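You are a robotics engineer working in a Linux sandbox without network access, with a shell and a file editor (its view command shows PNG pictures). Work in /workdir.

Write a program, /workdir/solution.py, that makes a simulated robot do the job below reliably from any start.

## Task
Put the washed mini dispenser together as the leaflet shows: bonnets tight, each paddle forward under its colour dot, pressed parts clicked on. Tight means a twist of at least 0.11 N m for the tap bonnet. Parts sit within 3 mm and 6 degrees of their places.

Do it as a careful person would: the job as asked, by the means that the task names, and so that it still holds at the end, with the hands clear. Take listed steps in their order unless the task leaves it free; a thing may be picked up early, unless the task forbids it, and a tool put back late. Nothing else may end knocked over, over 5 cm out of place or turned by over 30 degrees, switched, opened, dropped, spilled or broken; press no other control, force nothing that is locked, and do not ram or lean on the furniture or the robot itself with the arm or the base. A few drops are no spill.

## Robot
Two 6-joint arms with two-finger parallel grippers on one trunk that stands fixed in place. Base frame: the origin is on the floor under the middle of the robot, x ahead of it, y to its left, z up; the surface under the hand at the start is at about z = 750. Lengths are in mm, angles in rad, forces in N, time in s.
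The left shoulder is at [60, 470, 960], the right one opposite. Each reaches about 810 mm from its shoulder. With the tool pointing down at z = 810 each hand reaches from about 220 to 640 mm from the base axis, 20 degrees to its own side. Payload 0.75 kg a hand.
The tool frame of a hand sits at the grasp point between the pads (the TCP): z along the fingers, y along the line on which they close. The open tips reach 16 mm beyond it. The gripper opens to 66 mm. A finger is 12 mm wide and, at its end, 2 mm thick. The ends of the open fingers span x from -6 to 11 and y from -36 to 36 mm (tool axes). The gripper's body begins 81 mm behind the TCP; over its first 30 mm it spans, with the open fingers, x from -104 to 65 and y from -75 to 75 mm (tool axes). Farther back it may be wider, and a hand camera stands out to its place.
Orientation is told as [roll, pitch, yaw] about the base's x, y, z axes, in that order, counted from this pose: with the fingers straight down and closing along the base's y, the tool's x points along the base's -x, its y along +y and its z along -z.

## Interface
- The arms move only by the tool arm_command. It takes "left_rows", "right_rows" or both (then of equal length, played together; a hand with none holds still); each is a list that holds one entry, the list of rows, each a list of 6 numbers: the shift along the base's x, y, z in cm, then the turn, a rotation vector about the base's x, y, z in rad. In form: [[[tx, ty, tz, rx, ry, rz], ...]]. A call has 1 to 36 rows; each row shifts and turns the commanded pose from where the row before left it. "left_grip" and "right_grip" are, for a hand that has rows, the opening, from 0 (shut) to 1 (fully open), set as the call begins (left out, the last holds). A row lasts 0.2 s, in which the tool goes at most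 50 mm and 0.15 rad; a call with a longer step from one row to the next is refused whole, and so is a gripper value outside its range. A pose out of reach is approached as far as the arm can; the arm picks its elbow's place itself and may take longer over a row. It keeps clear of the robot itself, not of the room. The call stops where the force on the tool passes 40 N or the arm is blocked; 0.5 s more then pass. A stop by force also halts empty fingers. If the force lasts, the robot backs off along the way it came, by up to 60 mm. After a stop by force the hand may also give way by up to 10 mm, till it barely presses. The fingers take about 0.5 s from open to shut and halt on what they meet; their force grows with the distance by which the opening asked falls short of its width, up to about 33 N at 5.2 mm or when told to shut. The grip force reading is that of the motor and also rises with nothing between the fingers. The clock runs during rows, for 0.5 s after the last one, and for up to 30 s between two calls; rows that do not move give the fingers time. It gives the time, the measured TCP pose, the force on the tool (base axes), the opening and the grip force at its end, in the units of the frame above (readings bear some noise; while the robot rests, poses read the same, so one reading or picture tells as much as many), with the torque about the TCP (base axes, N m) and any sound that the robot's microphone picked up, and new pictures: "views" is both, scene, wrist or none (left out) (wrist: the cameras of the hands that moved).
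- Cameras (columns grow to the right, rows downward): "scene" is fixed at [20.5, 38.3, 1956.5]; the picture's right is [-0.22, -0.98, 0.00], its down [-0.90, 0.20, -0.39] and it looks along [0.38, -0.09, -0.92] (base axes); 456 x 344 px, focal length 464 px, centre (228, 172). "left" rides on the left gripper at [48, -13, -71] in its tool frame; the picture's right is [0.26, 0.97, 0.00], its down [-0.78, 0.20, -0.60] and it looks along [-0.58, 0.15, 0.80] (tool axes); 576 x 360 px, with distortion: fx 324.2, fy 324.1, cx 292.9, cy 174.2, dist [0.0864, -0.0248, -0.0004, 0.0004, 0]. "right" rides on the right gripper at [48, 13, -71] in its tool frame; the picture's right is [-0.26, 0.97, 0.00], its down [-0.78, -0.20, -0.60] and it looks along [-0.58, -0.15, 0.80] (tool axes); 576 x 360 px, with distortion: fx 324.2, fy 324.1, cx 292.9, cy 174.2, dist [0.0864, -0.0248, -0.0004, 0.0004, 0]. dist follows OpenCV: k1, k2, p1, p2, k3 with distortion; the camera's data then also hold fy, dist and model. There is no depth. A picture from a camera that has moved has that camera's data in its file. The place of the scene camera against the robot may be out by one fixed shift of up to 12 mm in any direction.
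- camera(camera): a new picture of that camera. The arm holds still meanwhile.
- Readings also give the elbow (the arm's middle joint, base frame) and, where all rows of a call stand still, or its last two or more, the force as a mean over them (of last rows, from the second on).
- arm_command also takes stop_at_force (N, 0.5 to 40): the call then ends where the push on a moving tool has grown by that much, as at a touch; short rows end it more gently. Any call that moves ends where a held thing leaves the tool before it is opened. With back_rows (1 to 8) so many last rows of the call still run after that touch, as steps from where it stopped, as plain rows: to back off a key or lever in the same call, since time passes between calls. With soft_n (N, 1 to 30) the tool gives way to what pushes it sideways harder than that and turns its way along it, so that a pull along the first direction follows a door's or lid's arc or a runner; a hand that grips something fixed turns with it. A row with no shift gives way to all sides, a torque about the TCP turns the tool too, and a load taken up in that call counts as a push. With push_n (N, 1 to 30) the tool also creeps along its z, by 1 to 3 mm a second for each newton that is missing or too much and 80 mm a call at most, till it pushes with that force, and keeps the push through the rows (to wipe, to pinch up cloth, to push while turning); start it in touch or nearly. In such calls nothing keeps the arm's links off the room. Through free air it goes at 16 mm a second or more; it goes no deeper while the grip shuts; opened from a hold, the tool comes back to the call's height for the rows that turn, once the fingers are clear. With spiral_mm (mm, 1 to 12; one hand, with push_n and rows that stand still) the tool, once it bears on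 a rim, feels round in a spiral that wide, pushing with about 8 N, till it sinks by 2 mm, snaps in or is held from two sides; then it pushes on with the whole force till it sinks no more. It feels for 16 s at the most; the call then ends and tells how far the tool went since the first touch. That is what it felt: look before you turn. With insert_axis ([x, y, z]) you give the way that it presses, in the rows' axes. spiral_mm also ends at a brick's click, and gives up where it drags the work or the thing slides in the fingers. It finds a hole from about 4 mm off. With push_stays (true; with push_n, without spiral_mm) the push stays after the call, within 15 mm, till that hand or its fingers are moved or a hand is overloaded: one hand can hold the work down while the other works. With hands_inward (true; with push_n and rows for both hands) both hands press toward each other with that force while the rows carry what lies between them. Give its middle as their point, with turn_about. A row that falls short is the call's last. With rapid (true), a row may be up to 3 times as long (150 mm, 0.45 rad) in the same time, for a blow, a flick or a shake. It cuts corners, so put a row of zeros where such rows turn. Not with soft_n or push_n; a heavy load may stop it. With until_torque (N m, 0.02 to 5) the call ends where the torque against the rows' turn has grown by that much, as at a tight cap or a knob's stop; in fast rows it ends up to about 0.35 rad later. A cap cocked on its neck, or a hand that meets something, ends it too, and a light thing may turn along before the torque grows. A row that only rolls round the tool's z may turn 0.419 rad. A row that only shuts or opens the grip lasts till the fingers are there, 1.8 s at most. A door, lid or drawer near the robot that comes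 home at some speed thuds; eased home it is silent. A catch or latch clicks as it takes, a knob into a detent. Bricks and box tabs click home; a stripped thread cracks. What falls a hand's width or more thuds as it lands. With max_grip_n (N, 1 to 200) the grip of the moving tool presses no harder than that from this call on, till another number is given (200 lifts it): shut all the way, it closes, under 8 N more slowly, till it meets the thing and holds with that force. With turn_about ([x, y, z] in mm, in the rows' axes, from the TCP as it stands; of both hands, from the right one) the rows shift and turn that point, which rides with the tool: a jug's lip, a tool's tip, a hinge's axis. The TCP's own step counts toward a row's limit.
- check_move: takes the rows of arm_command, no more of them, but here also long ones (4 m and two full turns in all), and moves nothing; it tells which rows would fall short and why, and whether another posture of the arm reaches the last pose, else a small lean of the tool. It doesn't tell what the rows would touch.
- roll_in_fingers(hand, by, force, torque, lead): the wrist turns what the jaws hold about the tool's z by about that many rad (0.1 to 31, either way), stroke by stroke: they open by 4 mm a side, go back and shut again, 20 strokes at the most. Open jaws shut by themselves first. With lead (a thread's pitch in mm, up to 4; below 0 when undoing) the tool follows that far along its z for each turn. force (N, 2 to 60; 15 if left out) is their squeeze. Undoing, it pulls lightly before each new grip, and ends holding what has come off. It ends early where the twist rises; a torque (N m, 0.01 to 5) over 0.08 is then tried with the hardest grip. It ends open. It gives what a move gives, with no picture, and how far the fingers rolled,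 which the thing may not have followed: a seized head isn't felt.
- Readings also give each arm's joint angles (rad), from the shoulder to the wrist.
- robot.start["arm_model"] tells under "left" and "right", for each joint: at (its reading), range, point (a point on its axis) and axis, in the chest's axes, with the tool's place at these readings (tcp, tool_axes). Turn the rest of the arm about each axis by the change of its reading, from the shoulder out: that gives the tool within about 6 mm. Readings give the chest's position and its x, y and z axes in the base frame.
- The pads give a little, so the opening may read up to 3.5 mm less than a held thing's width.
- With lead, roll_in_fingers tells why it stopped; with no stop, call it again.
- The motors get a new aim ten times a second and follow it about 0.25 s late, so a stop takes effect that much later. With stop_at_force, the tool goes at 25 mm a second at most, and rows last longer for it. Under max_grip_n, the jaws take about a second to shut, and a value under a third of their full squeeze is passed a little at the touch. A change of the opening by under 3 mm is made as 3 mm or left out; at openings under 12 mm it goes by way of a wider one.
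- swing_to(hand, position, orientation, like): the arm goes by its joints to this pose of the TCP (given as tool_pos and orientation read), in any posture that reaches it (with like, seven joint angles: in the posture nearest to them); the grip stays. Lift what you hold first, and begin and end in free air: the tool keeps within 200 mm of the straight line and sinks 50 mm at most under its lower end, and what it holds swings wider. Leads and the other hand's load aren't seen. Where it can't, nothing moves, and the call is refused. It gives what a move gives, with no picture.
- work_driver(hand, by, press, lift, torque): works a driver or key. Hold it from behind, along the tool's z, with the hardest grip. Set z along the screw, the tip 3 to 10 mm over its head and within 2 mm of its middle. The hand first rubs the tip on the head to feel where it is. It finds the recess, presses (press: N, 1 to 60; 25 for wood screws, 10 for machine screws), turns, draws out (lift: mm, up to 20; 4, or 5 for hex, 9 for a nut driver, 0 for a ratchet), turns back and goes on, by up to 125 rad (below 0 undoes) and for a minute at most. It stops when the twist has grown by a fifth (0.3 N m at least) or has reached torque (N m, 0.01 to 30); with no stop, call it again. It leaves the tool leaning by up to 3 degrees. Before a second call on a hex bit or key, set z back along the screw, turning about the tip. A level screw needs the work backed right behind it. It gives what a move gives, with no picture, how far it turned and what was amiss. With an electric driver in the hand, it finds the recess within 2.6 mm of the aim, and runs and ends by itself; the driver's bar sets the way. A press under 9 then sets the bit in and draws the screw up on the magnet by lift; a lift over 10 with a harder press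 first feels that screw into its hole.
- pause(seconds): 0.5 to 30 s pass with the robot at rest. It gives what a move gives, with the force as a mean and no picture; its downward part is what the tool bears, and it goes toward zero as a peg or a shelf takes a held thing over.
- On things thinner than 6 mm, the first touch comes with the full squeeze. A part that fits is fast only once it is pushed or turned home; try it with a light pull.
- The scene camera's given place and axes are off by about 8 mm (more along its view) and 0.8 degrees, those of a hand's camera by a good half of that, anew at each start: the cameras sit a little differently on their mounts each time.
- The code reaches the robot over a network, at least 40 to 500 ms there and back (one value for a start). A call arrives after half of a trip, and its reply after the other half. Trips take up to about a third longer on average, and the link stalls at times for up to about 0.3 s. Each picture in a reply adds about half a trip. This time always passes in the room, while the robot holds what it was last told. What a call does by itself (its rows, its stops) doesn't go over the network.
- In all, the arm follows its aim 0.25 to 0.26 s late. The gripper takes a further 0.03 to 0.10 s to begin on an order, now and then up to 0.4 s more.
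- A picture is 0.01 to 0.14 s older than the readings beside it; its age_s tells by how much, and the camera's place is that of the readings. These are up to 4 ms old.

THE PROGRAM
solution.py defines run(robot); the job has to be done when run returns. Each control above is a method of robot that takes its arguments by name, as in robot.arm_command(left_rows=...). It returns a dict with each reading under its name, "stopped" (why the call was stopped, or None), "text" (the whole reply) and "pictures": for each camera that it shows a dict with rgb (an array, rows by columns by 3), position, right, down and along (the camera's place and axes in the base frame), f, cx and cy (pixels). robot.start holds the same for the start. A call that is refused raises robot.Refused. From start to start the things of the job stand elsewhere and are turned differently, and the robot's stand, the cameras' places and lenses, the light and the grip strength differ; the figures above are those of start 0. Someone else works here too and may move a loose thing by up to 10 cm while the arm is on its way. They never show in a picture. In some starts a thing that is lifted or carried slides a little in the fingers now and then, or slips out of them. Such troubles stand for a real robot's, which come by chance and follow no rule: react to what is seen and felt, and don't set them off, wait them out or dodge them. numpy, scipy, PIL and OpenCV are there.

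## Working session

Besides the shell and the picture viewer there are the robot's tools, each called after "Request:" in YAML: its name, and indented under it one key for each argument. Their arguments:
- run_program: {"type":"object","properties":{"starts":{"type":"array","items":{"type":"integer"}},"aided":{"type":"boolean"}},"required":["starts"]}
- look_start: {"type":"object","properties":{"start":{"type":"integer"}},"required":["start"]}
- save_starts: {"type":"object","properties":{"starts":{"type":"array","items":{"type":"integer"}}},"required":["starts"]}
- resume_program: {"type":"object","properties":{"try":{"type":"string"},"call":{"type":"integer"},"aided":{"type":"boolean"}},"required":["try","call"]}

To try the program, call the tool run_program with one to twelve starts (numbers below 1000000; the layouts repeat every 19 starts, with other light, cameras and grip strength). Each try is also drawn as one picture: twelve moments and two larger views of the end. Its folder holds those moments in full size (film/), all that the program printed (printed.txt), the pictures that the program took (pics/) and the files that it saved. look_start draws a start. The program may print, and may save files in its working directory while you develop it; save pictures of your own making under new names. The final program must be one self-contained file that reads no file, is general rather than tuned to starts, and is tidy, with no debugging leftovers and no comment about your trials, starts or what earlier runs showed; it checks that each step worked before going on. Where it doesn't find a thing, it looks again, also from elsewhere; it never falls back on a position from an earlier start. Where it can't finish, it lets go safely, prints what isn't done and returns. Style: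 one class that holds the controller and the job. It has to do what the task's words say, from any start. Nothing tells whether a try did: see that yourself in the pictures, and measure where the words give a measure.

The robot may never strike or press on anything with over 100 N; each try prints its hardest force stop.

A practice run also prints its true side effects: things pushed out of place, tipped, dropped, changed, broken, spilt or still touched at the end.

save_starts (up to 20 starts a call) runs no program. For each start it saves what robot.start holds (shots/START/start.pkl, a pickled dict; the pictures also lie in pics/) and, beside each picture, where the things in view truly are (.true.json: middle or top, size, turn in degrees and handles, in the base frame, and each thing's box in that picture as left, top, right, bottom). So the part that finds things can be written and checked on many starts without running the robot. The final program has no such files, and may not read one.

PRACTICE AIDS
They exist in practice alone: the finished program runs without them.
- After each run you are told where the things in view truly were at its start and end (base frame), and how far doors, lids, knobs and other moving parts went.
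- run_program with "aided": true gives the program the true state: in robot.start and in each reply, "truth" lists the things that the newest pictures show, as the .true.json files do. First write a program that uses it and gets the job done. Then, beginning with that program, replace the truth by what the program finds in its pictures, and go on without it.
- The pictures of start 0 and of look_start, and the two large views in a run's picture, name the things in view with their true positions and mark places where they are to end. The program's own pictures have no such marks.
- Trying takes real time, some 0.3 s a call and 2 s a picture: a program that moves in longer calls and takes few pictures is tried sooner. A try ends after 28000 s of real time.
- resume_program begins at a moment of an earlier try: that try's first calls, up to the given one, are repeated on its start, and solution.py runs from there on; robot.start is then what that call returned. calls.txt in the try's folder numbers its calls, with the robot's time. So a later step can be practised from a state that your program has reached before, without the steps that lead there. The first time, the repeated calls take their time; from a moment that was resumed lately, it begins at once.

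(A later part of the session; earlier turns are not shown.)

```bash
cd /workdir && cat src/a_geo.py src/b_mod.py
```

```text
"""Puts the washed mini dispenser together as its leaflet shows.

Lengths are in mm, angles in rad, forces in N. A pose is a 4 x 4 matrix; a step between two poses is a shift
and a rotation vector. The hand cameras match the outlines of simple models of all things. One Kalman filter
holds where the things are, how they sit in the fingers, and how far the arms and cameras are from their readings.
"""
from itertools import product
from types import SimpleNamespace as Record

import cv2
import numpy as np
from numpy.linalg import inv, norm
from scipy.spatial import cKDTree
from scipy.spatial.transform import Rotation

DEG = np.pi / 180
UP = np.array([0.0, 0.0, 1.0])
TABLE = 750.0
TRAY_FLOOR = 754.0


# ---------------------------------------------------------------- poses and kinematics

SHOULDER = {"left": np.array([60.0, 470.0, 960.0]), "right": np.array([60.0, -470.0, 960.0])}
UPPER_ARM, ELBOW_SET, FOREARM, HAND = np.hypot(60, 300), np.arctan2(60, 300), 300.0, 200.0
JOINT_LOW = np.array([-2.9, -1.7, 0.42, -2.9, 0.3, -2.95])
JOINT_HIGH = np.array([2.9, 1.17, 2.9, 2.9, 2.15, 2.95])
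SLIP = np.array([2.5, 3.5, 5, 3, 3.5, 3.5]) * 1e-3  # how unevenly each joint follows its command
AIM_DOUBT = np.array([2, 2, 2, 0.006, 0.006, 0.004])
STIFFNESS = np.array([145, 235, 300, 80, 150, 60]) * 1e3  # N mm for each rad


def frame(position=(0, 0, 0), turn=(0, 0, 0)):
    pose = np.eye(4)
    pose[:3, :3], pose[:3, 3] = cv2.Rodrigues(np.array(turn, float))[0], position
    return pose


def spun(angle):
    return frame(turn=(0, 0, angle))


def raised(pose, height):
    return frame((0, 0, height)) @ pose


def nudged(pose, step):
    """The pose shifted, and turned about its own origin."""
    result = frame(pose[:3, 3] + step[:3], step[3:])
    result[:3, :3] = result[:3, :3] @ pose[:3, :3]
    return result


def step_to(start, end):
    return np.r_[end[:3, 3] - start[:3, 3], Rotation.from_matrix(end[:3, :3] @ start[:3, :3].T).as_rotvec()]


def carried(pose, points):
    return np.asarray(points, float) @ pose[..., :3, :3].swapaxes(-1, -2) + (
        pose[:3, 3] if pose.ndim == 2 else pose[:, None, :3, 3])


def unit(vectors):
    return vectors / (norm(vectors, axis=-1, keepdims=True) + 1e-12)


def heading(vector):
    return np.arctan2(vector[1], vector[0])


def slopes(function, at, step=1e-5):
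    """Jacobian by differences."""
    value = function(at)
    return np.stack([(function(at + change) - value) / step for change in np.eye(len(at)) * step], -1)


def forward(joints):
    """Tool poses and elbows, from the shoulder, for one row of joint angles or many."""
    q = np.atleast_2d(joints)
    elbow = Rotation.from_euler("ZY", np.c_[q[:, 0], q[:, 1] + ELBOW_SET]).apply(UPPER_ARM * UP)
    forearm = Rotation.from_euler("ZY", np.c_[q[:, 0], q[:, 1] + q[:, 2]])
    tool = np.tile(np.eye(4), (len(q), 1, 1))
    tool[:, :3, :3] = (forearm * Rotation.from_euler("ZYZ", q[:, 3:])).as_matrix()
    tool[:, :3, 3] = elbow + forearm.apply(FOREARM * UP) + HAND * tool[:, :3, 2]
    return (tool, elbow) if np.ndim(joints) == 2 else (tool[0], elbow[0])


def inverse(tools):
    """Joint angles, elbow up, for one tool pose or many; a stretched arm where they are out of reach."""
    tool = np.reshape(tools, (-1, 4, 4))
    x, y, z = (tool[:, :3, 3] - HAND * tool[:, :3, 2]).T
    bend = np.arccos(np.clip((x * x + y * y + z * z - UPPER_ARM ** 2 - FOREARM ** 2) / (2 * UPPER_ARM * FOREARM), -1, 1))
    lean = np.arctan2(np.hypot(x, y), z) - np.arctan2(FOREARM * np.sin(bend), UPPER_ARM + FOREARM * np.cos(bend))
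    forearm = Rotation.from_euler("ZY", np.c_[np.arctan2(y, x), lean + bend]).as_matrix()
    w = forearm.swapaxes(1, 2) @ tool[:, :3, :3]
    q = np.c_[np.arctan2(y, x), lean - ELBOW_SET, bend + ELBOW_SET, np.arctan2(w[:, 1, 2], w[:, 0, 2]),
              np.arccos(np.clip(w[:, 2, 2], -1, 1)), np.arctan2(w[:, 2, 1], -w[:, 2, 0])]
    return q if np.ndim(tools) == 3 else q[0]


def command(joints, trend=0.0):
    """The command that brings the joints to these angles against their weight and, turning that way, their friction."""
    fore = FOREARM * np.sin(joints[1] + joints[2])
    reach = UPPER_ARM * np.sin(joints[1] + ELBOW_SET) + fore
    sag = [0, 0.057 * reach - 3, 0.02 * fore, 0, 10 * np.sin(joints[1] + joints[2] + joints[4]), 0]
    return joints + (trend * np.array([2.6, 4.4 + 0.033 * reach, 7.8, 2.2, 3.5, 2.2]) - sag) / 1000


def fine_joints(joints):
    """The three joints, the shoulder's first, that shift the tool by a few centimetres most evenly."""
    return [1, 0, 4 if abs(joints[3]) < 1.1 else 3]


def tool_axes(azimuth, lean):
    """Fingers down, but leaning so that they point a little toward the azimuth; the camera trails behind."""
    return spun(azimuth) @ frame(turn=(0, np.pi - lean, 0))


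# ---------------------------------------------------------------- models

def ring(radius, z, long=0.0, wide=0.0, sides=32):
    """A level circle, or a rectangle with round corners whose straight parts span +-long and +-wide."""
    angle = (np.arange(sides) + 0.5) * 2 * np.pi / sides
    c, s = np.cos(angle), np.sin(angle)
    radius = max(radius, 0.02) * (1 + (np.pi / sides) ** 2 / 3)
    return np.c_[radius * c + long * np.sign(c), radius * s + wide * np.sign(s), np.full(sides, float(z))]


def loft(rings, pose=np.eye(4), marks=None, contour=True):
    """The skin over a run of rings: from the bottom outward, up the outside, and in again at the top.

    marks numbers the rings that show as edges (by default, those where the skin bends sharply); contour tells
    whether the solid's outline shows, too.
    """
    here = carried(pose, rings)
    along = np.roll(here, -1, 1)
    normal = unit(np.cross(along[1:] - here[:-1], here[1:] - along[:-1]))
    faces = np.concatenate([np.stack([here[:-1], along[:-1], along[1:]], 2),
                            np.stack([here[:-1], along[1:], here[1:]], 2)]).reshape(-1, 3, 3)
    rounds = np.stack([here[1:-1], along[1:-1], normal[1:], normal[:-1]], 2)
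    seams = np.stack([here[:-1], here[1:], np.roll(normal, 1, 1), normal], 2)
    edges = np.concatenate([rounds, seams]).reshape(-1, 4, 3)
    sharp = (edges[:, 2] * edges[:, 3]).sum(1) < 0.8
    if marks is not None:
        sharp = np.isin(np.arange(len(edges)) // here.shape[1] + 1, marks)
    keep = (sharp | contour) & (norm(edges[:, 1] - edges[:, 0], axis=1) > 0.05)
    area = norm(np.cross(faces[:, 1] - faces[:, 0], faces[:, 2] - faces[:, 0]), axis=1)
    return Record(faces=faces[area > 0.1], edges=edges[keep], sharp=sharp[keep])


def lathe(profile, at=(0, 0, 0), turn=(0, 0, 0), sides=32, **shown):
    """A solid of revolution, or a rounded box, from the arguments of its rings."""
    return loft([ring(*row, sides=sides) for row in profile], frame(at, turn), **shown)


def block(low, high, **shown):
    (x, y, z), middle = np.subtract(high, low) / 2, np.add(high, low) / 2
    return lathe([(0, -z), (0, -z, x, y), (0, z, x, y), (0, z)], middle, sides=4, **shown)


def surface(faces, spacing):
    """Points all over these triangles, about this far apart."""
    area = norm(np.cross(faces[:, 1] - faces[:, 0], faces[:, 2] - faces[:, 0]), axis=1) / 2
    random, count = np.random.default_rng(0), int(8 * area.sum() / spacing ** 2)
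    points = np.einsum("ni,nij->nj", random.dirichlet([1, 1, 1], count),
                       faces[random.choice(len(faces), count, p=area / area.sum())])
    points = np.vstack([faces.reshape(-1, 3), points])
    return points[np.unique(np.round(points / spacing), axis=0, return_index=True)[1]]


def model(*solids, spacing=3.0):
    shape = Record(**{key: np.concatenate([vars(solid)[key] for solid in solids]) for key in vars(solids[0])})
    shape.points = surface(shape.faces, spacing)
    shape.low, shape.high = shape.points.min(0), shape.points.max(0)
    return shape


def finger(width, side, grown=0.0):
    """One finger in the tool's frame, with the jaws this far apart."""
    tip = np.array([[-1, 0, 15.7], [8.8, 0, 15.7], [8.8, 2.1, 15.7], [-1, 2.1, 15.7]])
    root = np.array([[-29, 7.6, -62], [20, 7.6, -62], [24.5, 35.5, -62], [-29, 35.5, -62]])
    back = root - [0, 0, 19]
    rings = np.array([np.tile(back.mean(0), (4, 1)), back, root, tip, np.tile(tip.mean(0), (4, 1))])
    rings = (rings + grown * np.array([[-1, -1, 1], [1, -1, 1], [1, 1, 1], [-1, 1, 1]]) + [0, width / 2, 0]) * [1, side, 1]
    return loft(rings[:, ::side])


def finger_edges(width):
    """The edges of the fingers that stand out against the room, as a model."""
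    lines = np.array([[[-1.5, 0.14, 14.3], [-17, 4.36, -28.6]], [[0.5, 0, 15.7], [7.3, 0, 15.7]],
                      [[9.1, 2.7, 14.3], [14.9, 15.1, -14.6]]]) + [0, width / 2, 0]
    lines = np.concatenate([lines, lines * [1, -1, 1]])
    edges = np.concatenate([lines, np.tile([0.0, 0.0, -1.0], (6, 2, 1))], 1)
    return Record(faces=np.zeros((0, 3, 3)), edges=edges, sharp=np.ones(6, bool))


FACING = (0, -np.pi / 2, 0)  # turns a solid's axis toward the front of the dispenser
TANK = np.array([39.5, 0.0, 229.0])
PEG = np.array([39.5, 0.0, 164.5])
BOSS = np.array([99.0, -75.7, 238.8])
TAPS = {"red": np.array([-90.8, 48.15, 167.9]), "blue": np.array([-90.8, -48.15, 167.9])}
DOTS = {colour: np.array([-45.0, tap[1], 206.2]) for colour, tap in TAPS.items()}
UNSEEN = {"marks": (), "contour": False}


def line(start, end, normal):
    """A lone edge that shows from one side."""
    return Record(faces=np.zeros((0, 3, 3)), edges=np.array([[start, end, normal, normal]], float), sharp=np.ones(1, bool))


def dispenser_model():
    """Its origin is on the table under its middle; x runs from its front to its back."""
    solids = [
        lathe([(0, 0), (24, 0, 60, 76), (24, 223, 60, 76), (17, 229, 61, 76), (61.8, 229), (61.8, 160), (54, 152),
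               (6.2, 152), (6.2, PEG[2]), (0, PEG[2])], TANK * [1, 1, 0], sides=64, marks=(4,), contour=False),
        lathe([(0, -9), (4.4, -9), (4.4, 0), (0, 0)], BOSS, **UNSEEN),
        block((-125.5, -83, 0), (-44, 83, 5), **UNSEEN), block((-60, -86, 0), (-44, 86, 30), **UNSEEN)]
    for tap, dot in zip(TAPS.values(), DOTS.values()):
        side = np.sign(tap[1])
        solids += [
            lathe([(0, -52), (4.5, -52), (6, -39), (13.1, -35), (13.1, 0), (9.6, 0), (9.6, -18), (0, -18)], tap,
                  marks=(5,), contour=False),
            lathe([(0, 0), (15, 0), (15, 3), (9, 3), (9, 36), (0, 36)], (-44, tap[1], 142), FACING, **UNSEEN),
            lathe([(0, -0.3), (6.95, -0.3), (6.95, 0), (0, 0)], dot, FACING, marks=(2,), contour=False),
            block((-123, side * 79.7 - 3, 0), (-60, side * 79.7 + 3, 16), **UNSEEN)]
    return model(*solids, spacing=4.0)


def surroundings_model():
    """Room to keep out of, behind the trays, in the dispenser's frame."""
    leaning = [[(135, y, 0), (290, y, 0), (290, y, 280), (275, y, 280)] for y in (-120, -620)]
    return model(loft(np.array(leaning), **UNSEEN), block((235, -120, 0), (245, 620, 450), **UNSEEN), spacing=12.0)


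def paddle_model():
    """The hub stands on the origin and the blade slopes down along -x."""
    half = np.array([(-8.5, 6.75), (-25.1, 13.4), (-42.3, 13.2), (-46.2, 10.5), (-48, 6.3)])
    rim = np.r_[half, half[::-1] * [1, -1]]
    top = np.c_[rim, 20.5 + 0.308 * rim[:, 0]]
    low = top - 2.5 * UP
    blade = loft(np.array([np.tile(low.mean(0), (10, 1)), low, top, np.tile(top.mean(0), (10, 1))]), marks=())
    return model(lathe([(0, 0.2), (8.9, 0.2), (8.9, 17.7), (6.7, 19.9), (0, 19.9)], marks=()), blade, spacing=2.0)


def kind(shape, tint, probes, hold, width, turns=0, floor=0.0, squash=1.0):
    """A kind of part.

    tint is its colour, as the logs of red and blue over green; probes are points where that shows. hold is the
    point that the fingertips pinch, and width how thick the part is there. turns tells how many times it looks the
    same in a full turn (0 for round ones), floor how high it lies over a tray, and squash how a grip flattens it.
    """
    edges = shape.edges * ([[1, squash, 1]] * 2 + [[squash, 1, squash]] * 2)
    pinched = Record(**{**vars(shape), "faces": shape.faces * [1, squash, 1], "edges": edges})
    return Record(shape=shape, pinched=pinched, tint=np.array(tint), probes=np.array(probes, float), hold=np.array(hold, float),
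                  width=width, turns=turns, floor=floor)


def upright(*heights):
    return [(0, 0, z) for z in heights]


KINDS = {
    "baffle": kind(
        model(lathe([(0, 17.4), (47.6, 17.4), (47.6, 19.8), (9, 19.8), (9, 34), (8, 35), (0, 35)], sides=48, marks=(3, 5)),
              lathe([(0, 0), (43, 0), (43, 17.4), (0, 17.4)], **UNSEEN)),
        (-0.5, 0.42), ring(36, 20, sides=8), (0, 0, 28.5), 18.0, floor=-1.0),
    "collar": kind(
        model(lathe([(0, 0.5), (32.5, 0.5), (58, 30), (58, 39.6), (77.8, 39.6), (77.8, 41.9), (74.6, 47.1), (59.8, 47.9),
                     (56.2, 44.3), (55.3, 31), (30.9, 4.2), (9.8, 4.2), (9.8, 21.2), (0, 21.2)], sides=48, marks=(7, 9, 10, 12))),
        (0, 0), np.r_[ring(67, 47, sides=8), upright(21)], (0, 0, 15), 19.6),
    "spike": kind(
        model(lathe([(0, 0.5), (13.5, 0.5), (13.5, 15.9), (12.2, 16.9), (8.55, 16.9), (8.55, 27), (7.45, 33), (4.8, 37.5),
                     (2.5, 39), (0, 39)], marks=(2,)), spacing=2.0),
        (0.04, -0.15), upright(8, 15, 22, 30), (0, 0, 24), 17.1),
    "filter": kind(
        model(lathe([(0, 0.2), (10, 0.2), (10, 18.5), (8.5, 19.6), (6.55, 19.9), (0, 19.9)], marks=(4,)), spacing=2.0),
        (-0.52, -0.46), ring(8, 3, sides=6), (0, 0, 14), 20.0),
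    "pan": kind(
        model(lathe([(0, 1), (6, 1, 21.4, 67.6), (7.5, 3, 21.4, 67.6), (7.5, 23.6, 21.4, 67.6), (4.75, 23.6, 21.4, 67.6),
                     (4.75, 4, 21.4, 67.6), (0, 4)], sides=16, marks=(4,)),
              *[line((-23, side * 65.5, 18.5), (23, side * 65.5, 18.5), (0, -side, 0.1)) for side in (1, -1)]),
        (0, 0), ring(0, 15, 14, 58, sides=4).tolist() + upright(15), (27.5, 0, 15), 2.8, turns=2),
    "grille": kind(
        model(block((-24.3, -70.2, 0.5), (24.3, 70.2, 3.8), marks=()), block((-20.4, -3.7, 3.8), (20.4, 3.7, 13.5), marks=(2,))),
        (-0.03, 0.05), ring(0, 3, 22, 50, sides=4).tolist() + upright(10), (-14, 0, 9.5), 7.4, turns=2, floor=8.0),
    "plunger": kind(
        model(lathe([(0, 1), (8.1, 1), (8.9, 2), (8.9, 13.5), (8.1, 14.3), (3, 14.3), (3, 51.3), (2.3, 52), (0, 52)], marks=(5,)),
              spacing=2.0),
        (0.11, -0.42), upright(2, 4, 6), (0, 0, 42), 6.0, squash=0.7),
    "spring": kind(
        model(lathe([(4.8, 1), (4.8, 0), (6.2, 0), (6.2, 17), (4.8, 17), (4.8, 1)], marks=()), spacing=2.0),
        (-0.07, -0.02), upright(6, 9, 12, 15), (0, 0, 13), 13.0),
    "bonnet": kind(
        model(lathe([(0, 0.4), (16.5, 0.4), (16.5, 24.7), (15.3, 26), (3.8, 26), (3.8, 10), (0, 10)], marks=(2, 4)), spacing=2.0),
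        (0, 0), np.r_[ring(10, 26, sides=4), upright(5)], (0, 0, 17), 33.0),
    "red paddle": kind(paddle_model(), (0.8, 0.09), [(0, 0, 15), (-20, 0, 13), (-40, 7, 7), (-40, -7, 7)], (0, 0, 13.5), 17.8, 1),
    "blue paddle": kind(paddle_model(), (-0.36, 0.52), [(0, 0, 15), (-20, 0, 13), (-40, 7, 7), (-40, -7, 7)], (0, 0, 13.5), 17.8, 1),
}


PINCH = np.array([3.5, 0.0, 13.0])  # where the fingertips meet a part, in the tool's frame
HEEL, TOE = np.array([7.0, 0.0, 15.7]), np.array([-1.0, 0.0, 15.7])  # where shut, leaning fingers press down and ahead
THREAD, PITCH = 6.0, 2.0  # how far a bonnet goes down its thread, and how far in a turn
PUSHES = (6, 13, 18, 22, 26, 30)
SQUEEZE = {"spring": 8, "bonnet": 20}
LEANS = np.array([0, 8, 15, 21, 25, 28, 31, 34, 38, 45]) * DEG


# Views of the dispenser (spot, distance, slope, swing), and spots round it where its parts lie
VIEWS = {"right": [((-30, 0, 200), 250, 55, 15), ((-70, 0, 170), 220, 30, -45), ((-70, 0, 170), 220, 45, 15),
                   ((-70, 0, 150), 230, 60, -30)],
         "left": [((-30, 0, 200), 280, 40, 0), ((-70, 0, 170), 240, 30, 35), ((-70, 0, 170), 250, 50, -10)]}
SPOTS = {"right": [(20, -290, 10), (-120, -230, 10), (-120, -370, 10), (-60, -300, 10), (20, -200, 10), (20, -390, 10),
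                   (-170, -60, 0), (-170, 50, 0), (-60, -480, 0), (-180, -300, 0)],
         "left": [(-100, 270, 10), (-60, 390, 10), (50, 420, 10), (50, 270, 10), (-130, 400, 10), (120, 330, 10),
                  (-30, 500, 0), (-30, 180, 0), (-180, 200, 0)]}
TANK_REACH = 650.0  # how far from its shoulder the hand can work down in the tank


def opening(part):
    """How wide the fingers go down round a part."""
    return max(part.kind.width + 15, 24)


def hand_points(width, camera):
    """Points on the fingers and on the rest of the hand, in the tool's frame, and the gap that each has to keep."""
    fingers = FINGER_POINTS + [0, width / 2, 0]
    points = np.vstack([fingers, fingers * [1, -1, 1], PALM_POINTS, carried(camera, CAMERA_POINTS)])
    return points, np.interp(points[:, 2], [-80, -10], [4.0, 1.5])


FINGER_POINTS = np.vstack([surface(finger(0, 1).faces, 7.0), [p for p in surface(finger(0, 1).faces, 3.0) if p[2] > -8]])
PALM_POINTS = model(block((-20, -75, -108), (28, 75, -81)), block((-104, -25, -140), (-20, 25, -84)),
                    block((-35, -28, -215), (25, 28, -108)), spacing=10.0).points
CAMERA_POINTS = model(block((-8, -8, -17), (8, 8, 0)), spacing=6.0).points
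```

```bash
cd /workdir && cat src/c_vis.py src/d_est.py src/e_mov.py
```

```text
# ---------------------------------------------------------------- pictures

CONTRAST = np.array([[0.33, 0.33, 0.33], [1.0, -1.0, 0.0], [-0.4, -0.4, 0.8]], np.float32)


def prepare(picture):
    """A picture with what the matching needs: smooth colours, and how they change at two scales."""
    rgb = picture["rgb"].astype(np.float32)
    view = Record(rgb=rgb, smooth=cv2.GaussianBlur(rgb, (0, 0), 0.6), dist=np.array(picture["dist"], float),
                  focal=np.array([picture["f"], picture["fy"]]), centre=np.array([picture["cx"], picture["cy"]]),
                  free=np.zeros(rgb.shape[:2], np.uint8), changes={})
    view.free[3:-3, 3:-3] = 1
    logs = np.log(view.smooth + 10)
    view.tint = logs[..., [0, 2]] - logs[..., [1]]
    for blur in (1.2, 2.5):
        colours = cv2.GaussianBlur(np.log(rgb + 15), (0, 0), blur) @ CONTRAST.T
        dy, dx = np.gradient(colours * 2.5 * blur, axis=(0, 1))
        view.changes[blur] = np.dstack([(dx * dx - dy * dy).sum(2), 2 * (dx * dy).sum(2)])
    return view


def project(view, points):
    """Pixels of points given in the camera's frame."""
    flat = points[..., :2] / np.maximum(points[..., 2:], 1.0)
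    r2 = np.minimum((flat ** 2).sum(-1, keepdims=True), 2.0)
    return flat * (1 + view.dist[0] * r2 + view.dist[1] * r2 * r2) * view.focal + view.centre


def sight(view, pixel):
    """The direction, in the camera's frame, that a pixel sees."""
    flat = (np.asarray(pixel, float) - view.centre) / view.focal
    for _ in range(5):
        flat = flat + (pixel - project(view, np.r_[flat, 1.0])) / view.focal
    return unit(np.r_[flat, 1.0])


def lookup(image, pixels):
    column = np.clip(pixels[..., 0] + 0.5, 0, image.shape[1] - 1).astype(int)
    return image[np.clip(pixels[..., 1] + 0.5, 0, image.shape[0] - 1).astype(int), column]


def hidden(points, faces, slack=1.2):
    """Which points lie behind one of the triangles; all in the camera's frame."""
    if not len(points):
        return np.zeros(0, bool)
    faces = faces[(np.linalg.det(faces) < -1e-3) & (faces[:, :, 2].max(1) > 1)]
    flat, corners = points[:, :2] / points[:, 2:], faces[:, :, :2] / np.maximum(faces[:, :, 2:], 1e-3)
    faces = faces[((corners.max(1) > flat.min(0)) & (corners.min(1) < flat.max(0))).all(1)]
    shares = inv(faces.swapaxes(1, 2)).astype(np.float32) @ points.T.astype(np.float32)
    return ((shares.min(1) > -1e-5) & (shares.sum(1) > 1 + slack / norm(points, axis=1))).any(0)


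def outline(view, shape, pose, blockers=(), count=300, spacing=3.0, masked=True):
    """Points on the edges of a model that should show, and their directions; pose and result in the camera's frame."""
    start, end, before, after = shape.edges.swapaxes(0, 1)
    toward = inv(pose)[:3, 3] - start
    first, second = (toward * before).sum(1) > 0, (toward * after).sum(1) > 0
    convex = (np.cross(before, after) * (end - start)).sum(1) > 0
    shown = np.where(first == second, first & shape.sharp, convex)
    start, end = carried(pose, start[shown]), carried(pose, end[shown])
    ahead = (start[:, 2] > 20) & (end[:, 2] > 20)
    start, end = start[ahead], end[ahead]
    length = np.r_[0, np.cumsum(np.minimum(norm(project(view, end) - project(view, start), axis=1), 300))]
    spacing = max(spacing, length[-1] / count / 2)
    where = np.interp(np.arange(spacing / 2, length[-1], spacing), length, np.arange(len(length)))
    index = where.astype(int)
    points = start[index] + (where - index)[:, None] * (end - start)[index]
    keep = lookup(view.free, project(view, points)) >= masked
    keep[keep] = ~hidden(points[keep], np.concatenate([carried(pose, shape.faces), *blockers]))
    return points[keep], unit(end - start)[index][keep]


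def across(view, points, directions):
    """Pixels of edge points, and the directions across the edge there."""
    pixels = project(view, points)
    along = unit(project(view, points + 0.1 * directions) - pixels)
    return pixels, along[:, ::-1] * [-1, 1]


def edginess(view, pixels, normals, blur):
    """From 0 to 1, how clearly the picture has an edge of that direction at those pixels."""
    doubled = np.c_[normals[:, 0] ** 2 - normals[:, 1] ** 2, 2 * normals[:, 0] * normals[:, 1]].astype(np.float32)
    change = lookup(view.changes[blur], pixels)
    size = np.sqrt(np.hypot(change[..., 0], change[..., 1])) + 1e-6
    agreement = np.maximum((change * doubled).sum(-1) / size ** 2, 0)
    return np.where(lookup(view.free, pixels) > 0, agreement ** 2 * size / (size + 0.12), 0.12)


def nearest_edges(view, pixels, normals, reach):
    """How far along each normal the best edge lies, and its contrast."""
    steps = np.arange(-reach - 1, reach + 1.01, 0.5)
    sideways = normals[:, None, None, ::-1] * [-1, 1] * np.array([-1.0, 0.0, 1.0])[:, None]
    line = pixels[:, None] + steps[:, None] * normals[:, None]
    grid = (line[:, :, None] + sideways).reshape(len(pixels), -1, 2).astype(np.float32)
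    colours = cv2.remap(view.smooth, grid, None, cv2.INTER_CUBIC).reshape(len(pixels), -1, 3, 3).mean(2)
    contrast = norm((colours[:, 2:] - colours[:, :-2]) @ CONTRAST.T, axis=2) / (colours.mean((1, 2)) + 15)[:, None]
    low, middle, high = contrast[:, :-2], contrast[:, 1:-1], contrast[:, 2:]
    peak = (middle >= low) & (middle >= high) & (lookup(view.free, line[:, 2:-2]) > 0)
    merit = peak * np.sqrt(middle) * np.exp(-0.5 * (steps[2:-2] / (0.7 * reach)) ** 2)
    best = np.arange(len(pixels)), merit.argmax(1)
    fine = 0.25 * (low - high)[best] / np.minimum((low - 2 * middle + high)[best], -1e-9)
    return steps[2:-2][best[1]] + np.clip(fine, -0.5, 0.5), (middle * peak)[best]


def pixel_slopes(view, points, pose):
    """How the pixels of a model's points move with a step of its pose."""
    by_point = np.stack([(project(view, points + 0.01 * axis) - project(view, points)) / 0.01 for axis in np.eye(3)], -1)
    return np.concatenate([by_point, np.cross((points - pose[:3, 3])[:, None], by_point)], -1)


def match(view, shape, guess, doubt, blockers=()):
    """Fits a model to the picture, from a guess of its pose in the camera's frame and that guess's covariance.

    Gives the step from the guess, its covariance, and the share of the outline that the picture bears out.
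    """
    step, random, root = np.zeros(6), np.random.default_rng(0), np.linalg.cholesky(doubt)
    points, directions = outline(view, shape, guess, blockers, count=150)
    if len(points) < 12:
        return None
    pixels, normals = across(view, points, directions)
    moves = pixel_slopes(view, points, guess) @ root
    spread, tries = np.sqrt(np.median((moves ** 2).sum((1, 2)))), np.zeros((1, 6))
    for width in (w for w in (1.3, 0.5, 0.25, 0.12, 0.06) if w * spread > 0.7):
        tries = np.vstack([tries, tries[random.integers(len(tries), size=1500)] + width * random.normal(size=(1500, 6))])
        places = pixels + (tries @ moves.reshape(-1, 6).T).reshape(len(tries), -1, 2)
        merit = edginess(view, places, normals, 2.5 if width * spread > 3 else 1.2).mean(1)
        tries = tries[np.argsort(0.004 * (tries ** 2).sum(1) - merit)[:12]]
        step = root @ tries[0]
    for reach in (4.0, 3.0, 2.0, 1.5):
        pose = nudged(guess, step)
        points, directions = outline(view, shape, pose, blockers)
        if len(points) < 12:
            return None
        pixels, normals = across(view, points, directions)
        gap, contrast = nearest_edges(view, pixels, normals, reach)
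        rows = np.einsum("ni,nij->nj", normals, pixel_slopes(view, points, pose))
        trust = contrast ** 2 / (contrast ** 2 + 0.04 ** 2) * min(1.0, 60 / len(points)) / 0.6 ** 2
        target = gap + rows @ step
        for _ in range(4):
            weight = trust / (1 + ((target - rows @ step) / (0.3 * reach)) ** 2)
            cover = inv(inv(doubt) + rows.T @ (rows * weight[:, None]))
            step = cover @ rows.T @ (weight * target)
    found = (np.abs(target - rows @ step) < 1.0) & (contrast > 0.02)
    return Record(step=step, cover=cover, share=found.mean(), count=len(points), surprise=norm(inv(root) @ step))


# ---------------------------------------------------------------- the controller and the job

ARM_DOUBT = np.r_[np.array([1.2, 0.7, 0.5, 2.5, 1.8, 2.2]) * DEG, 7, 7, 3]
WOBBLE = np.r_[[0.5] * 3, [0.12 * DEG] * 3]  # what the arm's error model leaves over; it changes with the posture
MOUNT_DOUBT = np.r_[[4.0] * 3, [0.5 * DEG] * 3]


def doubts(xy, z, tilt, yaw):
    return np.array([xy, xy, z, tilt * DEG, tilt * DEG, yaw * DEG])


class Assembler:
    def __init__(self, robot):
        self.robot, self.reply, self.clicked = robot, robot.start, False
        self.state, self.cover, self.things = np.zeros(0), np.zeros((0, 0)), []
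        self.left, self.right = self.add_arm("left"), self.add_arm("right")
        self.dispenser = self.add_thing("dispenser", dispenser_model())
        self.surroundings = self.add_thing("surroundings", surroundings_model())
        names = [*KINDS, "plunger", "spring", "bonnet"]
        self.parts = [self.add_thing(name, KINDS[name].shape, KINDS[name]) for name in sorted(names, key=names.index)]
        self.spare = self.add_unknowns(doubts(0.1, 0.1, 0.05, 0.05))

    # ------------------------------------------------------------ the filter

    def add_unknowns(self, doubt):
        index = len(self.state) + np.arange(len(doubt))
        self.state, self.cover = np.pad(self.state, (0, len(doubt))), np.pad(self.cover, (0, len(doubt)))
        self.cover[index, index] = np.square(doubt)
        return index

    def add_arm(self, name):
        arm = Record(number=name, name=name, parent=None, anchor=None, index=self.add_unknowns(np.r_[ARM_DOUBT, 3, 3, 3, WOBBLE[3:]]),
                     joints=self.read_joints(name), width=self.reply[name + "_gripper_width"])
        self.state[arm.index[8]] = -4.0  # the arms hang a little lower than they read
        arm.white = np.zeros(2)
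        self.restart(arm, 1.0)
        picture = self.reply["pictures"][name]
        axes = Rotation.from_matrix(np.array([picture["right"], picture["down"], picture["along"]]).T).as_rotvec()
        arm.camera = Record(parent=arm, index=self.add_unknowns(MOUNT_DOUBT),
                            anchor=inv(forward(arm.joints)[0]) @ frame(picture["position"] - SHOULDER[name], axes))
        return arm

    def add_thing(self, name, shape, kind=None):
        thing = Record(number=len(self.things), name=name, shape=shape, kind=kind, parent=None, anchor=None, hint=None,
                       index=self.add_unknowns(np.ones(6)))
        self.things.append(thing)
        return thing

    def other(self, arm):
        return self.left if arm is self.right else self.right

    def read_joints(self, name):
        """The six angles that move; those of the left arm are read as in a mirror."""
        return np.delete(self.reply[name + "_joint angles"], 2) * ([-1, 1, 1, -1, 1, -1] if name == "left" else 1)

    def put(self, thing, pose, doubt, parent=None):
        """Starts a thing's estimate anew, at a pose in its parent's frame."""
        thing.anchor, thing.parent = pose, parent
        self.state[thing.index] = self.cover[thing.index] = self.cover[:, thing.index] = 0
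        self.loosen(thing, doubt)

    def loosen(self, thing, doubt):
        self.cover[thing.index, thing.index] += np.square(doubt)

    def note_joints(self, arm, joints):
        """Takes a new reading; the farther the arm went, the less is known of its wobble."""
        went, index = norm(joints - arm.joints), arm.index[9:]
        kept = np.exp(-went / 0.5 - min(went / 0.02, 0.15))
        self.state[index] *= kept
        self.cover[index] *= kept
        self.cover[:, index] *= kept
        self.cover[index, index] += (1 - kept ** 2) * WOBBLE ** 2
        arm.joints = joints

    def where(self, thing, state=None):
        """The true pose of an arm's tool, a camera or a thing."""
        own = (self.state if state is None else state)[thing.index]
        if thing.anchor is None:
            return nudged(forward(thing.joints + own[:6])[0], own[9:] + np.r_[SHOULDER[thing.name] + own[6:9], 0, 0, 0])
        pose = nudged(thing.anchor, own)
        return pose if thing.parent is None else self.where(thing.parent, state) @ pose

    def seen_from(self, camera, thing):
        """A thing's pose in a camera's frame, and how that changes with the filter's state."""
        index, links = set(), [camera, thing]
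        for link in links:
            index.update(link.index)
            links += [link.parent] if link.parent else []
        index = sorted(index)

        def relative(values):
            state = self.state.copy()
            state[index] = values
            return inv(self.where(camera, state)) @ self.where(thing, state)

        pose, jacobian = relative(self.state[index]), np.zeros((6, len(self.state)))
        jacobian[:, index] = slopes(lambda values: step_to(pose, relative(values)), self.state[index])
        return pose, jacobian

    def learn(self, view, thing, fitter):
        """Lets the fitter correct a thing's expected pose in a picture, and spreads that over the filter's state."""
        guess, jacobian = self.seen_from(view.arm.camera, thing)
        doubt = jacobian @ self.cover @ jacobian.T + np.diag(doubts(0.03, 0.03, 0.02, 0.02) ** 2)
        fit = fitter(guess, doubt)
        if fit:
            gain = self.cover @ jacobian.T @ inv(doubt)
            change = gain @ fit.step
            self.state += change
            self.state += gain @ step_to(inv(self.where(view.arm.camera)) @ self.where(thing), nudged(guess, fit.step))
            self.cover += np.diag((0.03 * change) ** 2) - gain @ (doubt - fit.cover) @ gain.T
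            self.cover = (self.cover + self.cover.T) / 2
        return fit

    def observe(self, view, thing, least=0.55):
        """Whether a thing shows where it is expected; if so, its estimate and the arm's get better."""
        def fitter(guess, doubt):
            fit = self.last_fit = match(view, thing.shape, guess, doubt, self.blockers(view, thing))
            return fit if fit and fit.share > least and fit.surprise < 6 else None
        return self.learn(view, thing, fitter) is not None

    def blockers(self, view, but):
        if but.parent is view.arm:
            return []
        into = inv(self.where(view.arm.camera))
        return [carried(into @ self.where(thing), thing.shape.faces) for thing in self.things
                if thing not in (but, self.surroundings) and thing.anchor is not None]

    # ------------------------------------------------------------ looking

    def take_view(self, arm):
        view = prepare(self.reply["pictures"][arm.name])
        view.arm = arm
        return view

    def snap(self, arm, grip=None):
        self.send(arm, np.zeros((1, 6)), grip, views="wrist")
        view = self.take_view(arm)
        self.mask_fingers(view)
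        return view

    def mask_fingers(self, view):
        into = inv(self.where(view.arm.camera)) @ self.where(view.arm)
        for side in (1, -1):
            corners = carried(into, finger(view.arm.width, side, 0.8).faces).reshape(-1, 3)
            cv2.fillConvexPoly(view.free, cv2.convexHull(project(view, corners[corners[:, 2] > 3]).astype(np.int32)), 0)

    def calibrate_camera(self, view):
        """The fingers in a picture tell how the camera sits on the hand."""
        fingers = Record(parent=view.arm, anchor=np.eye(4), index=self.spare, shape=finger_edges(view.arm.width))
        return self.observe(view, fingers)

    # ------------------------------------------------------------ moving

    def joints_for(self, arm, poses):
        """The joint readings at which the tool truly has this pose, or these."""
        own = self.state[arm.index]
        return inverse(frame(-SHOULDER[arm.name] - own[6:9] - own[9:12]) @ poses) - own[:6]

    def send(self, arm, steps, grip=None, **options):
        """One call of the arm, with its readings taken in."""
        options[arm.name + "_rows"] = [(np.array(steps) * [0.1, 0.1, 0.1, 1, 1, 1]).tolist()]
        if grip is not None:
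            options[arm.name + "_grip"] = grip / 66
        self.reply = self.robot.arm_command(**options)
        self.note_joints(arm, self.read_joints(arm.name))
        arm.width = self.reply[arm.name + "_gripper_width"]
        self.clicked = self.clicked or any(sound in self.reply.get("heard", "") for sound in ("snap", "click"))
        if self.reply["stopped"]:
            self.restart(arm, 2.5)
        return not self.reply["stopped"]

    @staticmethod
    def restart(arm, doubt):
        """The command is now about where the arm is."""
        arm.aim, arm.trend, arm.aim_cover = command(arm.joints), np.zeros(6), np.diag((doubt * AIM_DOUBT) ** 2)

    @staticmethod
    def adapt(arm, trend):
        """Joints that have just slid freely, each its way, tell where the commanded pose truly is."""
        def aim(change):
            return inverse(frame(change[:3]) @ forward(arm.aim)[0] @ frame(turn=change[3:]))

        rows, slid = slopes(aim, np.zeros(6)), trend != 0
        cover = arm.aim_cover + np.diag((0.06 * AIM_DOUBT) ** 2)
        gain = cover @ rows[slid].T @ inv(rows[slid] @ cover @ rows[slid].T + np.diag(SLIP[slid] ** 2))
        arm.aim = aim(gain @ np.clip(command(arm.joints, trend) - arm.aim, -0.06, 0.06)[slid])
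        arm.aim_cover = cover - gain @ rows[slid] @ cover

    def drive(self, arm, aims, pace=32.0, rest=2, wait=0, **options):
        """Commands the joints through these rows of angles, easing into the last. False if it was stopped."""
        steps = [np.zeros(6)] * wait
        for first, last in zip([arm.aim, *aims], aims):
            poses = forward(np.linspace(first, last, 9))[0]
            span = 8 * max(norm(step_to(a, b).reshape(2, 3), axis=1) @ [1, 60] for a, b in zip(poses, poses[1:]))
            count = int(max(span / pace, norm(last - first) / 0.13)) + 1
            shares = np.linspace(0, 1, count + 1)
            if last is aims[-1] and span > 6:
                shares = np.r_[shares[:-1], 1 - np.array([0.4, 0.12, 0]) / count]
            poses = forward(first + shares[:, None] * (last - first))[0]
            steps += [step_to(a, b) for a, b in zip(poses, poses[1:])]
        steps, arm.aim = steps + [np.zeros(6)] * rest, aims[-1]
        return all(self.send(arm, steps[at:at + 36], **options) for at in range(0, len(steps), 36))

    def follow(self, arm, path, force=None, **options):
        """Goes through rows of joint angles, each joint commanded ahead by its friction. False if it was stopped.

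        A force tells that the fingertips are in touch, and how they are to push on the way.
        """
        aims, before, went = [], arm.joints, np.zeros(6)
        for joints in path:
            trend = np.where(np.abs(joints - before) > 0.4 * SLIP, np.sign(joints - before), 0)
            push = 0 if force is None else self.leverage(arm, joints, PINCH).T @ force / STIFFNESS
            if (trend != arm.trend)[1:3].any():
                aims.append(command(before, 0.7 * trend) + push)
            aims.append(command(joints, trend) + push)
            went = np.where(trend == arm.trend, went, 0) + np.abs(joints - before)
            before, arm.trend = joints, trend
        arrived = self.drive(arm, aims, **options)
        if arrived and force is None:
            self.adapt(arm, arm.trend * (went > 3 * SLIP))
        return arrived

    def relax(self, arm):
        """Takes the push off the tool, and leaves it where it is."""
        arm.trend = np.zeros(6)
        return self.drive(arm, [command(arm.joints)], pace=8.0, rest=1)

    def leverage(self, arm, joints, point):
        """How a point of the tool shifts with each joint."""
        return slopes(lambda q: carried(forward(q)[0], point), joints + self.state[arm.index[:6]])

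    def above(self, arm, tool, point, height):
        """The joint angles from which steering a point of the tool down that far gives this pose."""
        return self.lifted(arm, self.joints_for(arm, tool), point, height)

    def lifted(self, arm, joints, point, height):
        """These joint angles, with a point of the tool taken straight up by the shoulder and the wrist."""
        joints, count, used = joints.copy(), int(height / 12) + 1, fine_joints(joints)
        for _ in range(count):
            joints[used] += np.linalg.solve(self.leverage(arm, joints, point)[:, used], height / count * UP)
        return joints

    def steer(self, arm, point, place, force=None, **options):
        """Aims a point of the tool at a place near by and no higher; in touch, to push with that force there.

        It turns few joints, as each of them sticks and slips by about a millimetre.
        """
        lever, error = self.leverage(arm, arm.joints, point), place - carried(self.where(arm), point)
        for used in ([1, 3, 4], fine_joints(arm.joints)):
            change = np.zeros(6)
            change[used] = np.linalg.solve(lever[:, used], error)
            if change[1] < 1e-3:
                change[1], change[used[1:]] = 0, np.linalg.solve(lever[:2, used[1:]], error[:2])
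            if abs(change[3]) < 0.009:
                break
        change = np.clip(change, -0.12, 0.12) * (np.abs(change) > [1e-3, 0, 0, 2.6e-3, 2.6e-3, 0])
        before, trend = arm.joints, np.sign(change)
        trend[1] = 1 if change[1] or force is not None else 0.4
        change[3:5] = trend[3:5] * np.maximum(np.abs(change[3:5]) - 1.7e-3, 2.6e-3)
        aim = command(before + change, trend) + (0 if force is None else lever.T @ force / STIFFNESS)
        ready = arm.aim.copy()
        ready[1] = min(aim[1], command(before, 0.6)[1])
        aims, arm.trend = [ready, aim] if ready[1] > arm.aim[1] + 0.004 else [aim], trend
        arrived = self.drive(arm, aims, **{"pace": 3.0, **options})
        if arrived and force is None:
            self.adapt(arm, np.sign(arm.joints - before) * (np.abs(arm.joints - before) > 2.5e-3))
        return arrived

    def settle(self, arm, point, place, within=0.65, tries=5):
        """Steers through free air till the point is over the place; gives how far to the side it still is."""
        for attempt in range(tries + 1):
            error = place - carried(self.where(arm), point)
            if (norm(error[:2]) < within and error[2] > -1.5) or attempt == tries or norm(error) > 50:
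                return norm(error[:2])
            self.steer(arm, point, place)

    def grip(self, arm, width, **options):
        return self.send(arm, np.zeros((1, 6)), grip=width, **options)

    # ------------------------------------------------------------ planning

    def obstacles(self, arm, but=()):
        """All that the arm has to keep off, as a tree of points."""
        points = [carried(self.where(thing), thing.shape.points) for thing in self.things
                  if thing.anchor is not None and thing.parent is not arm and thing not in but]
        return cKDTree(np.vstack(points + [carried(self.where(self.other(arm)), PALM_POINTS)]), balanced_tree=False)

    def clearances(self, arm, joints, tree, width, load=None):
        """For each row of joint angles, the room to spare round the arm and its load; negative where out of reach."""
        own = self.state[arm.index]
        base = SHOULDER[arm.name] + own[6:9]
        tools, elbows = forward(joints + own[:6])
        points, gaps = hand_points(width, nudged(arm.camera.anchor, self.state[arm.camera.index]))
        if load is not None:
            points, gaps = np.vstack([points, load]), np.r_[gaps, np.zeros(len(load))]
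        points = carried(tools, points) + base
        wrists = tools[:, :3, 3] - HAND * tools[:, :3, 2]
        forearms = np.linspace(elbows, wrists, 8).swapaxes(0, 1) + base
        room = np.minimum(tree.query(points, distance_upper_bound=25)[0], points[..., 2] - TABLE) - gaps
        room = np.minimum(room.min(1), tree.query(forearms, distance_upper_bound=70)[0].min(1) - 50)
        return np.where(((joints > JOINT_LOW) & (joints < JOINT_HIGH)).all(1), np.minimum(room, 20), -99)

    def load_of(self, arm):
        held = [thing for thing in self.things if thing.parent is arm]
        if held:
            points = held[0].shape.points
            return carried(inv(self.where(arm)) @ self.where(held[0]), points[::len(points) // 500 + 1])

    def route(self, arm, goal):
        """A short and clear way by the joints to these joint angles, going up and back as far as needed, or None."""
        tree, load, start = self.obstacles(arm), self.load_of(arm), arm.joints

        def vias(joints):
            tool = forward(joints)[0]
            back = -unit(tool[:3, 3] * [1, 1, 0])
            found = [inverse(frame(up * UP + draw * back) @ tool)
                     for up, draw in ((10, 50), (50, 50), (120, 20), (110, 110), (200, 70), (320, 150))]
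            found += [self.lifted(arm, joints, PINCH, height) for height in (40, 90, 140)]
            return [joints, *np.clip(found, JOINT_LOW + 0.03, JOINT_HIGH - 0.03)]

        def length(a, b):
            return norm((b - a) * [550, 550, 350, 120, 200, 60])

        spare = self.clearances(arm, np.clip([start, goal], JOINT_LOW + 1e-3, JOINT_HIGH - 1e-3), tree, arm.width, load)
        known = {}

        def cost(a, b):
            key = a.tobytes(), b.tobytes()
            if key not in known and length(a, b) > 1:
                way = np.clip(np.linspace(a, b, int(length(a, b) / 18) + 3)[1:], JOINT_LOW + 1e-3, JOINT_HIGH - 1e-3)
                need = np.array([min(15, spare[0] - 1 + 0.1 * length(q, start), spare[1] - 1 + 0.1 * length(q, goal)) for q in way])
                room = self.clearances(arm, way, tree, arm.width, load)
                clear = (room >= np.minimum(need - 3, 0.3 * need)).all()
                known[key] = length(a, b) + 40 * max(0, (need - room).max()) if clear else np.inf
            return known.get(key, 0)

        best, least = None, np.inf
        ways = [[start, out, back, goal] for out, back in product(vias(start), vias(goal))]
        for way in sorted(ways, key=lambda w: sum(map(length, w, w[1:]))):
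            if sum(map(length, way, way[1:])) >= least:
                break
            ends = cost(*way[:2]) + cost(*way[2:])
            if ends < least and ends + cost(*way[1:3]) < least:
                best, least = [b for a, b in zip(way, way[1:]) if length(a, b) > 1] or [goal], ends + cost(*way[1:3])
        self.log('route', least, spare)
        return best

    def travel(self, arm, goal, **options):
        way = self.route(arm, goal)
        return way is not None and self.follow(arm, way, **options)

    def glide(self, arm, goal, **options):
        """Takes the tool to a pose along a straight line."""
        here = self.where(arm)
        step = step_to(here, goal)
        shares = np.linspace(0, 1, int(max(norm(step[:3]) / 20, norm(step[3:]) / 0.1)) + 2)
        path = self.joints_for(arm, np.array([nudged(here, share * step) for share in shares]))
        return self.follow(arm, np.clip(path[1:] - path[0] + arm.joints, JOINT_LOW - 0.1, JOINT_HIGH + 0.03), **options)

    def viewpoint(self, arm, target, distance, slope, azimuth, low=0.15):
        """The tool pose from which the camera sees the target between the open fingers, low by that share."""
        mount = inv(self.where(arm)) @ self.where(arm.camera)
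        ray = mount[:3, :3] @ unit(np.array([0.05 if arm is self.left else -0.05, -low, 1.0]))
        tool = tool_axes(azimuth, 0) @ spun(np.arctan2(ray[1], -ray[0]))
        tool = frame(turn=np.cross(UP, spun(azimuth)[:3, 0]) * (slope - np.arcsin(ray[2]))) @ tool
        tool[:3, 3] = target - tool[:3, :3] @ (mount[:3, 3] + distance * ray)
        return tool

    def look(self, arm, target, distance, slope, swing=0.0, low=0.15):
        """A picture of a place from about that far, that steep, and swung that far from the shoulder's side; or None."""
        azimuth, tree = heading(target - SHOULDER[arm.name]) + swing, self.obstacles(arm)
        changes = sorted(product((0, 25, 50, 90, 140), (0, -8, 8, -16, -26), (0, 15, -15, 35, -35)),
                         key=lambda c: c[0] / 3 + abs(c[1]) + abs(c[2]) / 2)
        poses = [self.viewpoint(arm, target, distance + more, slope + steeper * DEG, azimuth + aside * DEG, low)
                 for more, steeper, aside in changes]
        for joints in self.joints_for(arm, np.array(poses)):
            if self.clearances(arm, joints[None], tree, arm.width, self.load_of(arm))[0] > 12 and self.travel(arm, joints):
                return self.snap(arm)
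        return None

    def park(self, arm):
        joints = self.joints_for(arm, frame((300, 450 * np.sign(SHOULDER[arm.name][1]), 1080)) @ tool_axes(0, 0.2))
        return norm(joints - arm.joints) < 0.2 or self.travel(arm, joints)
```

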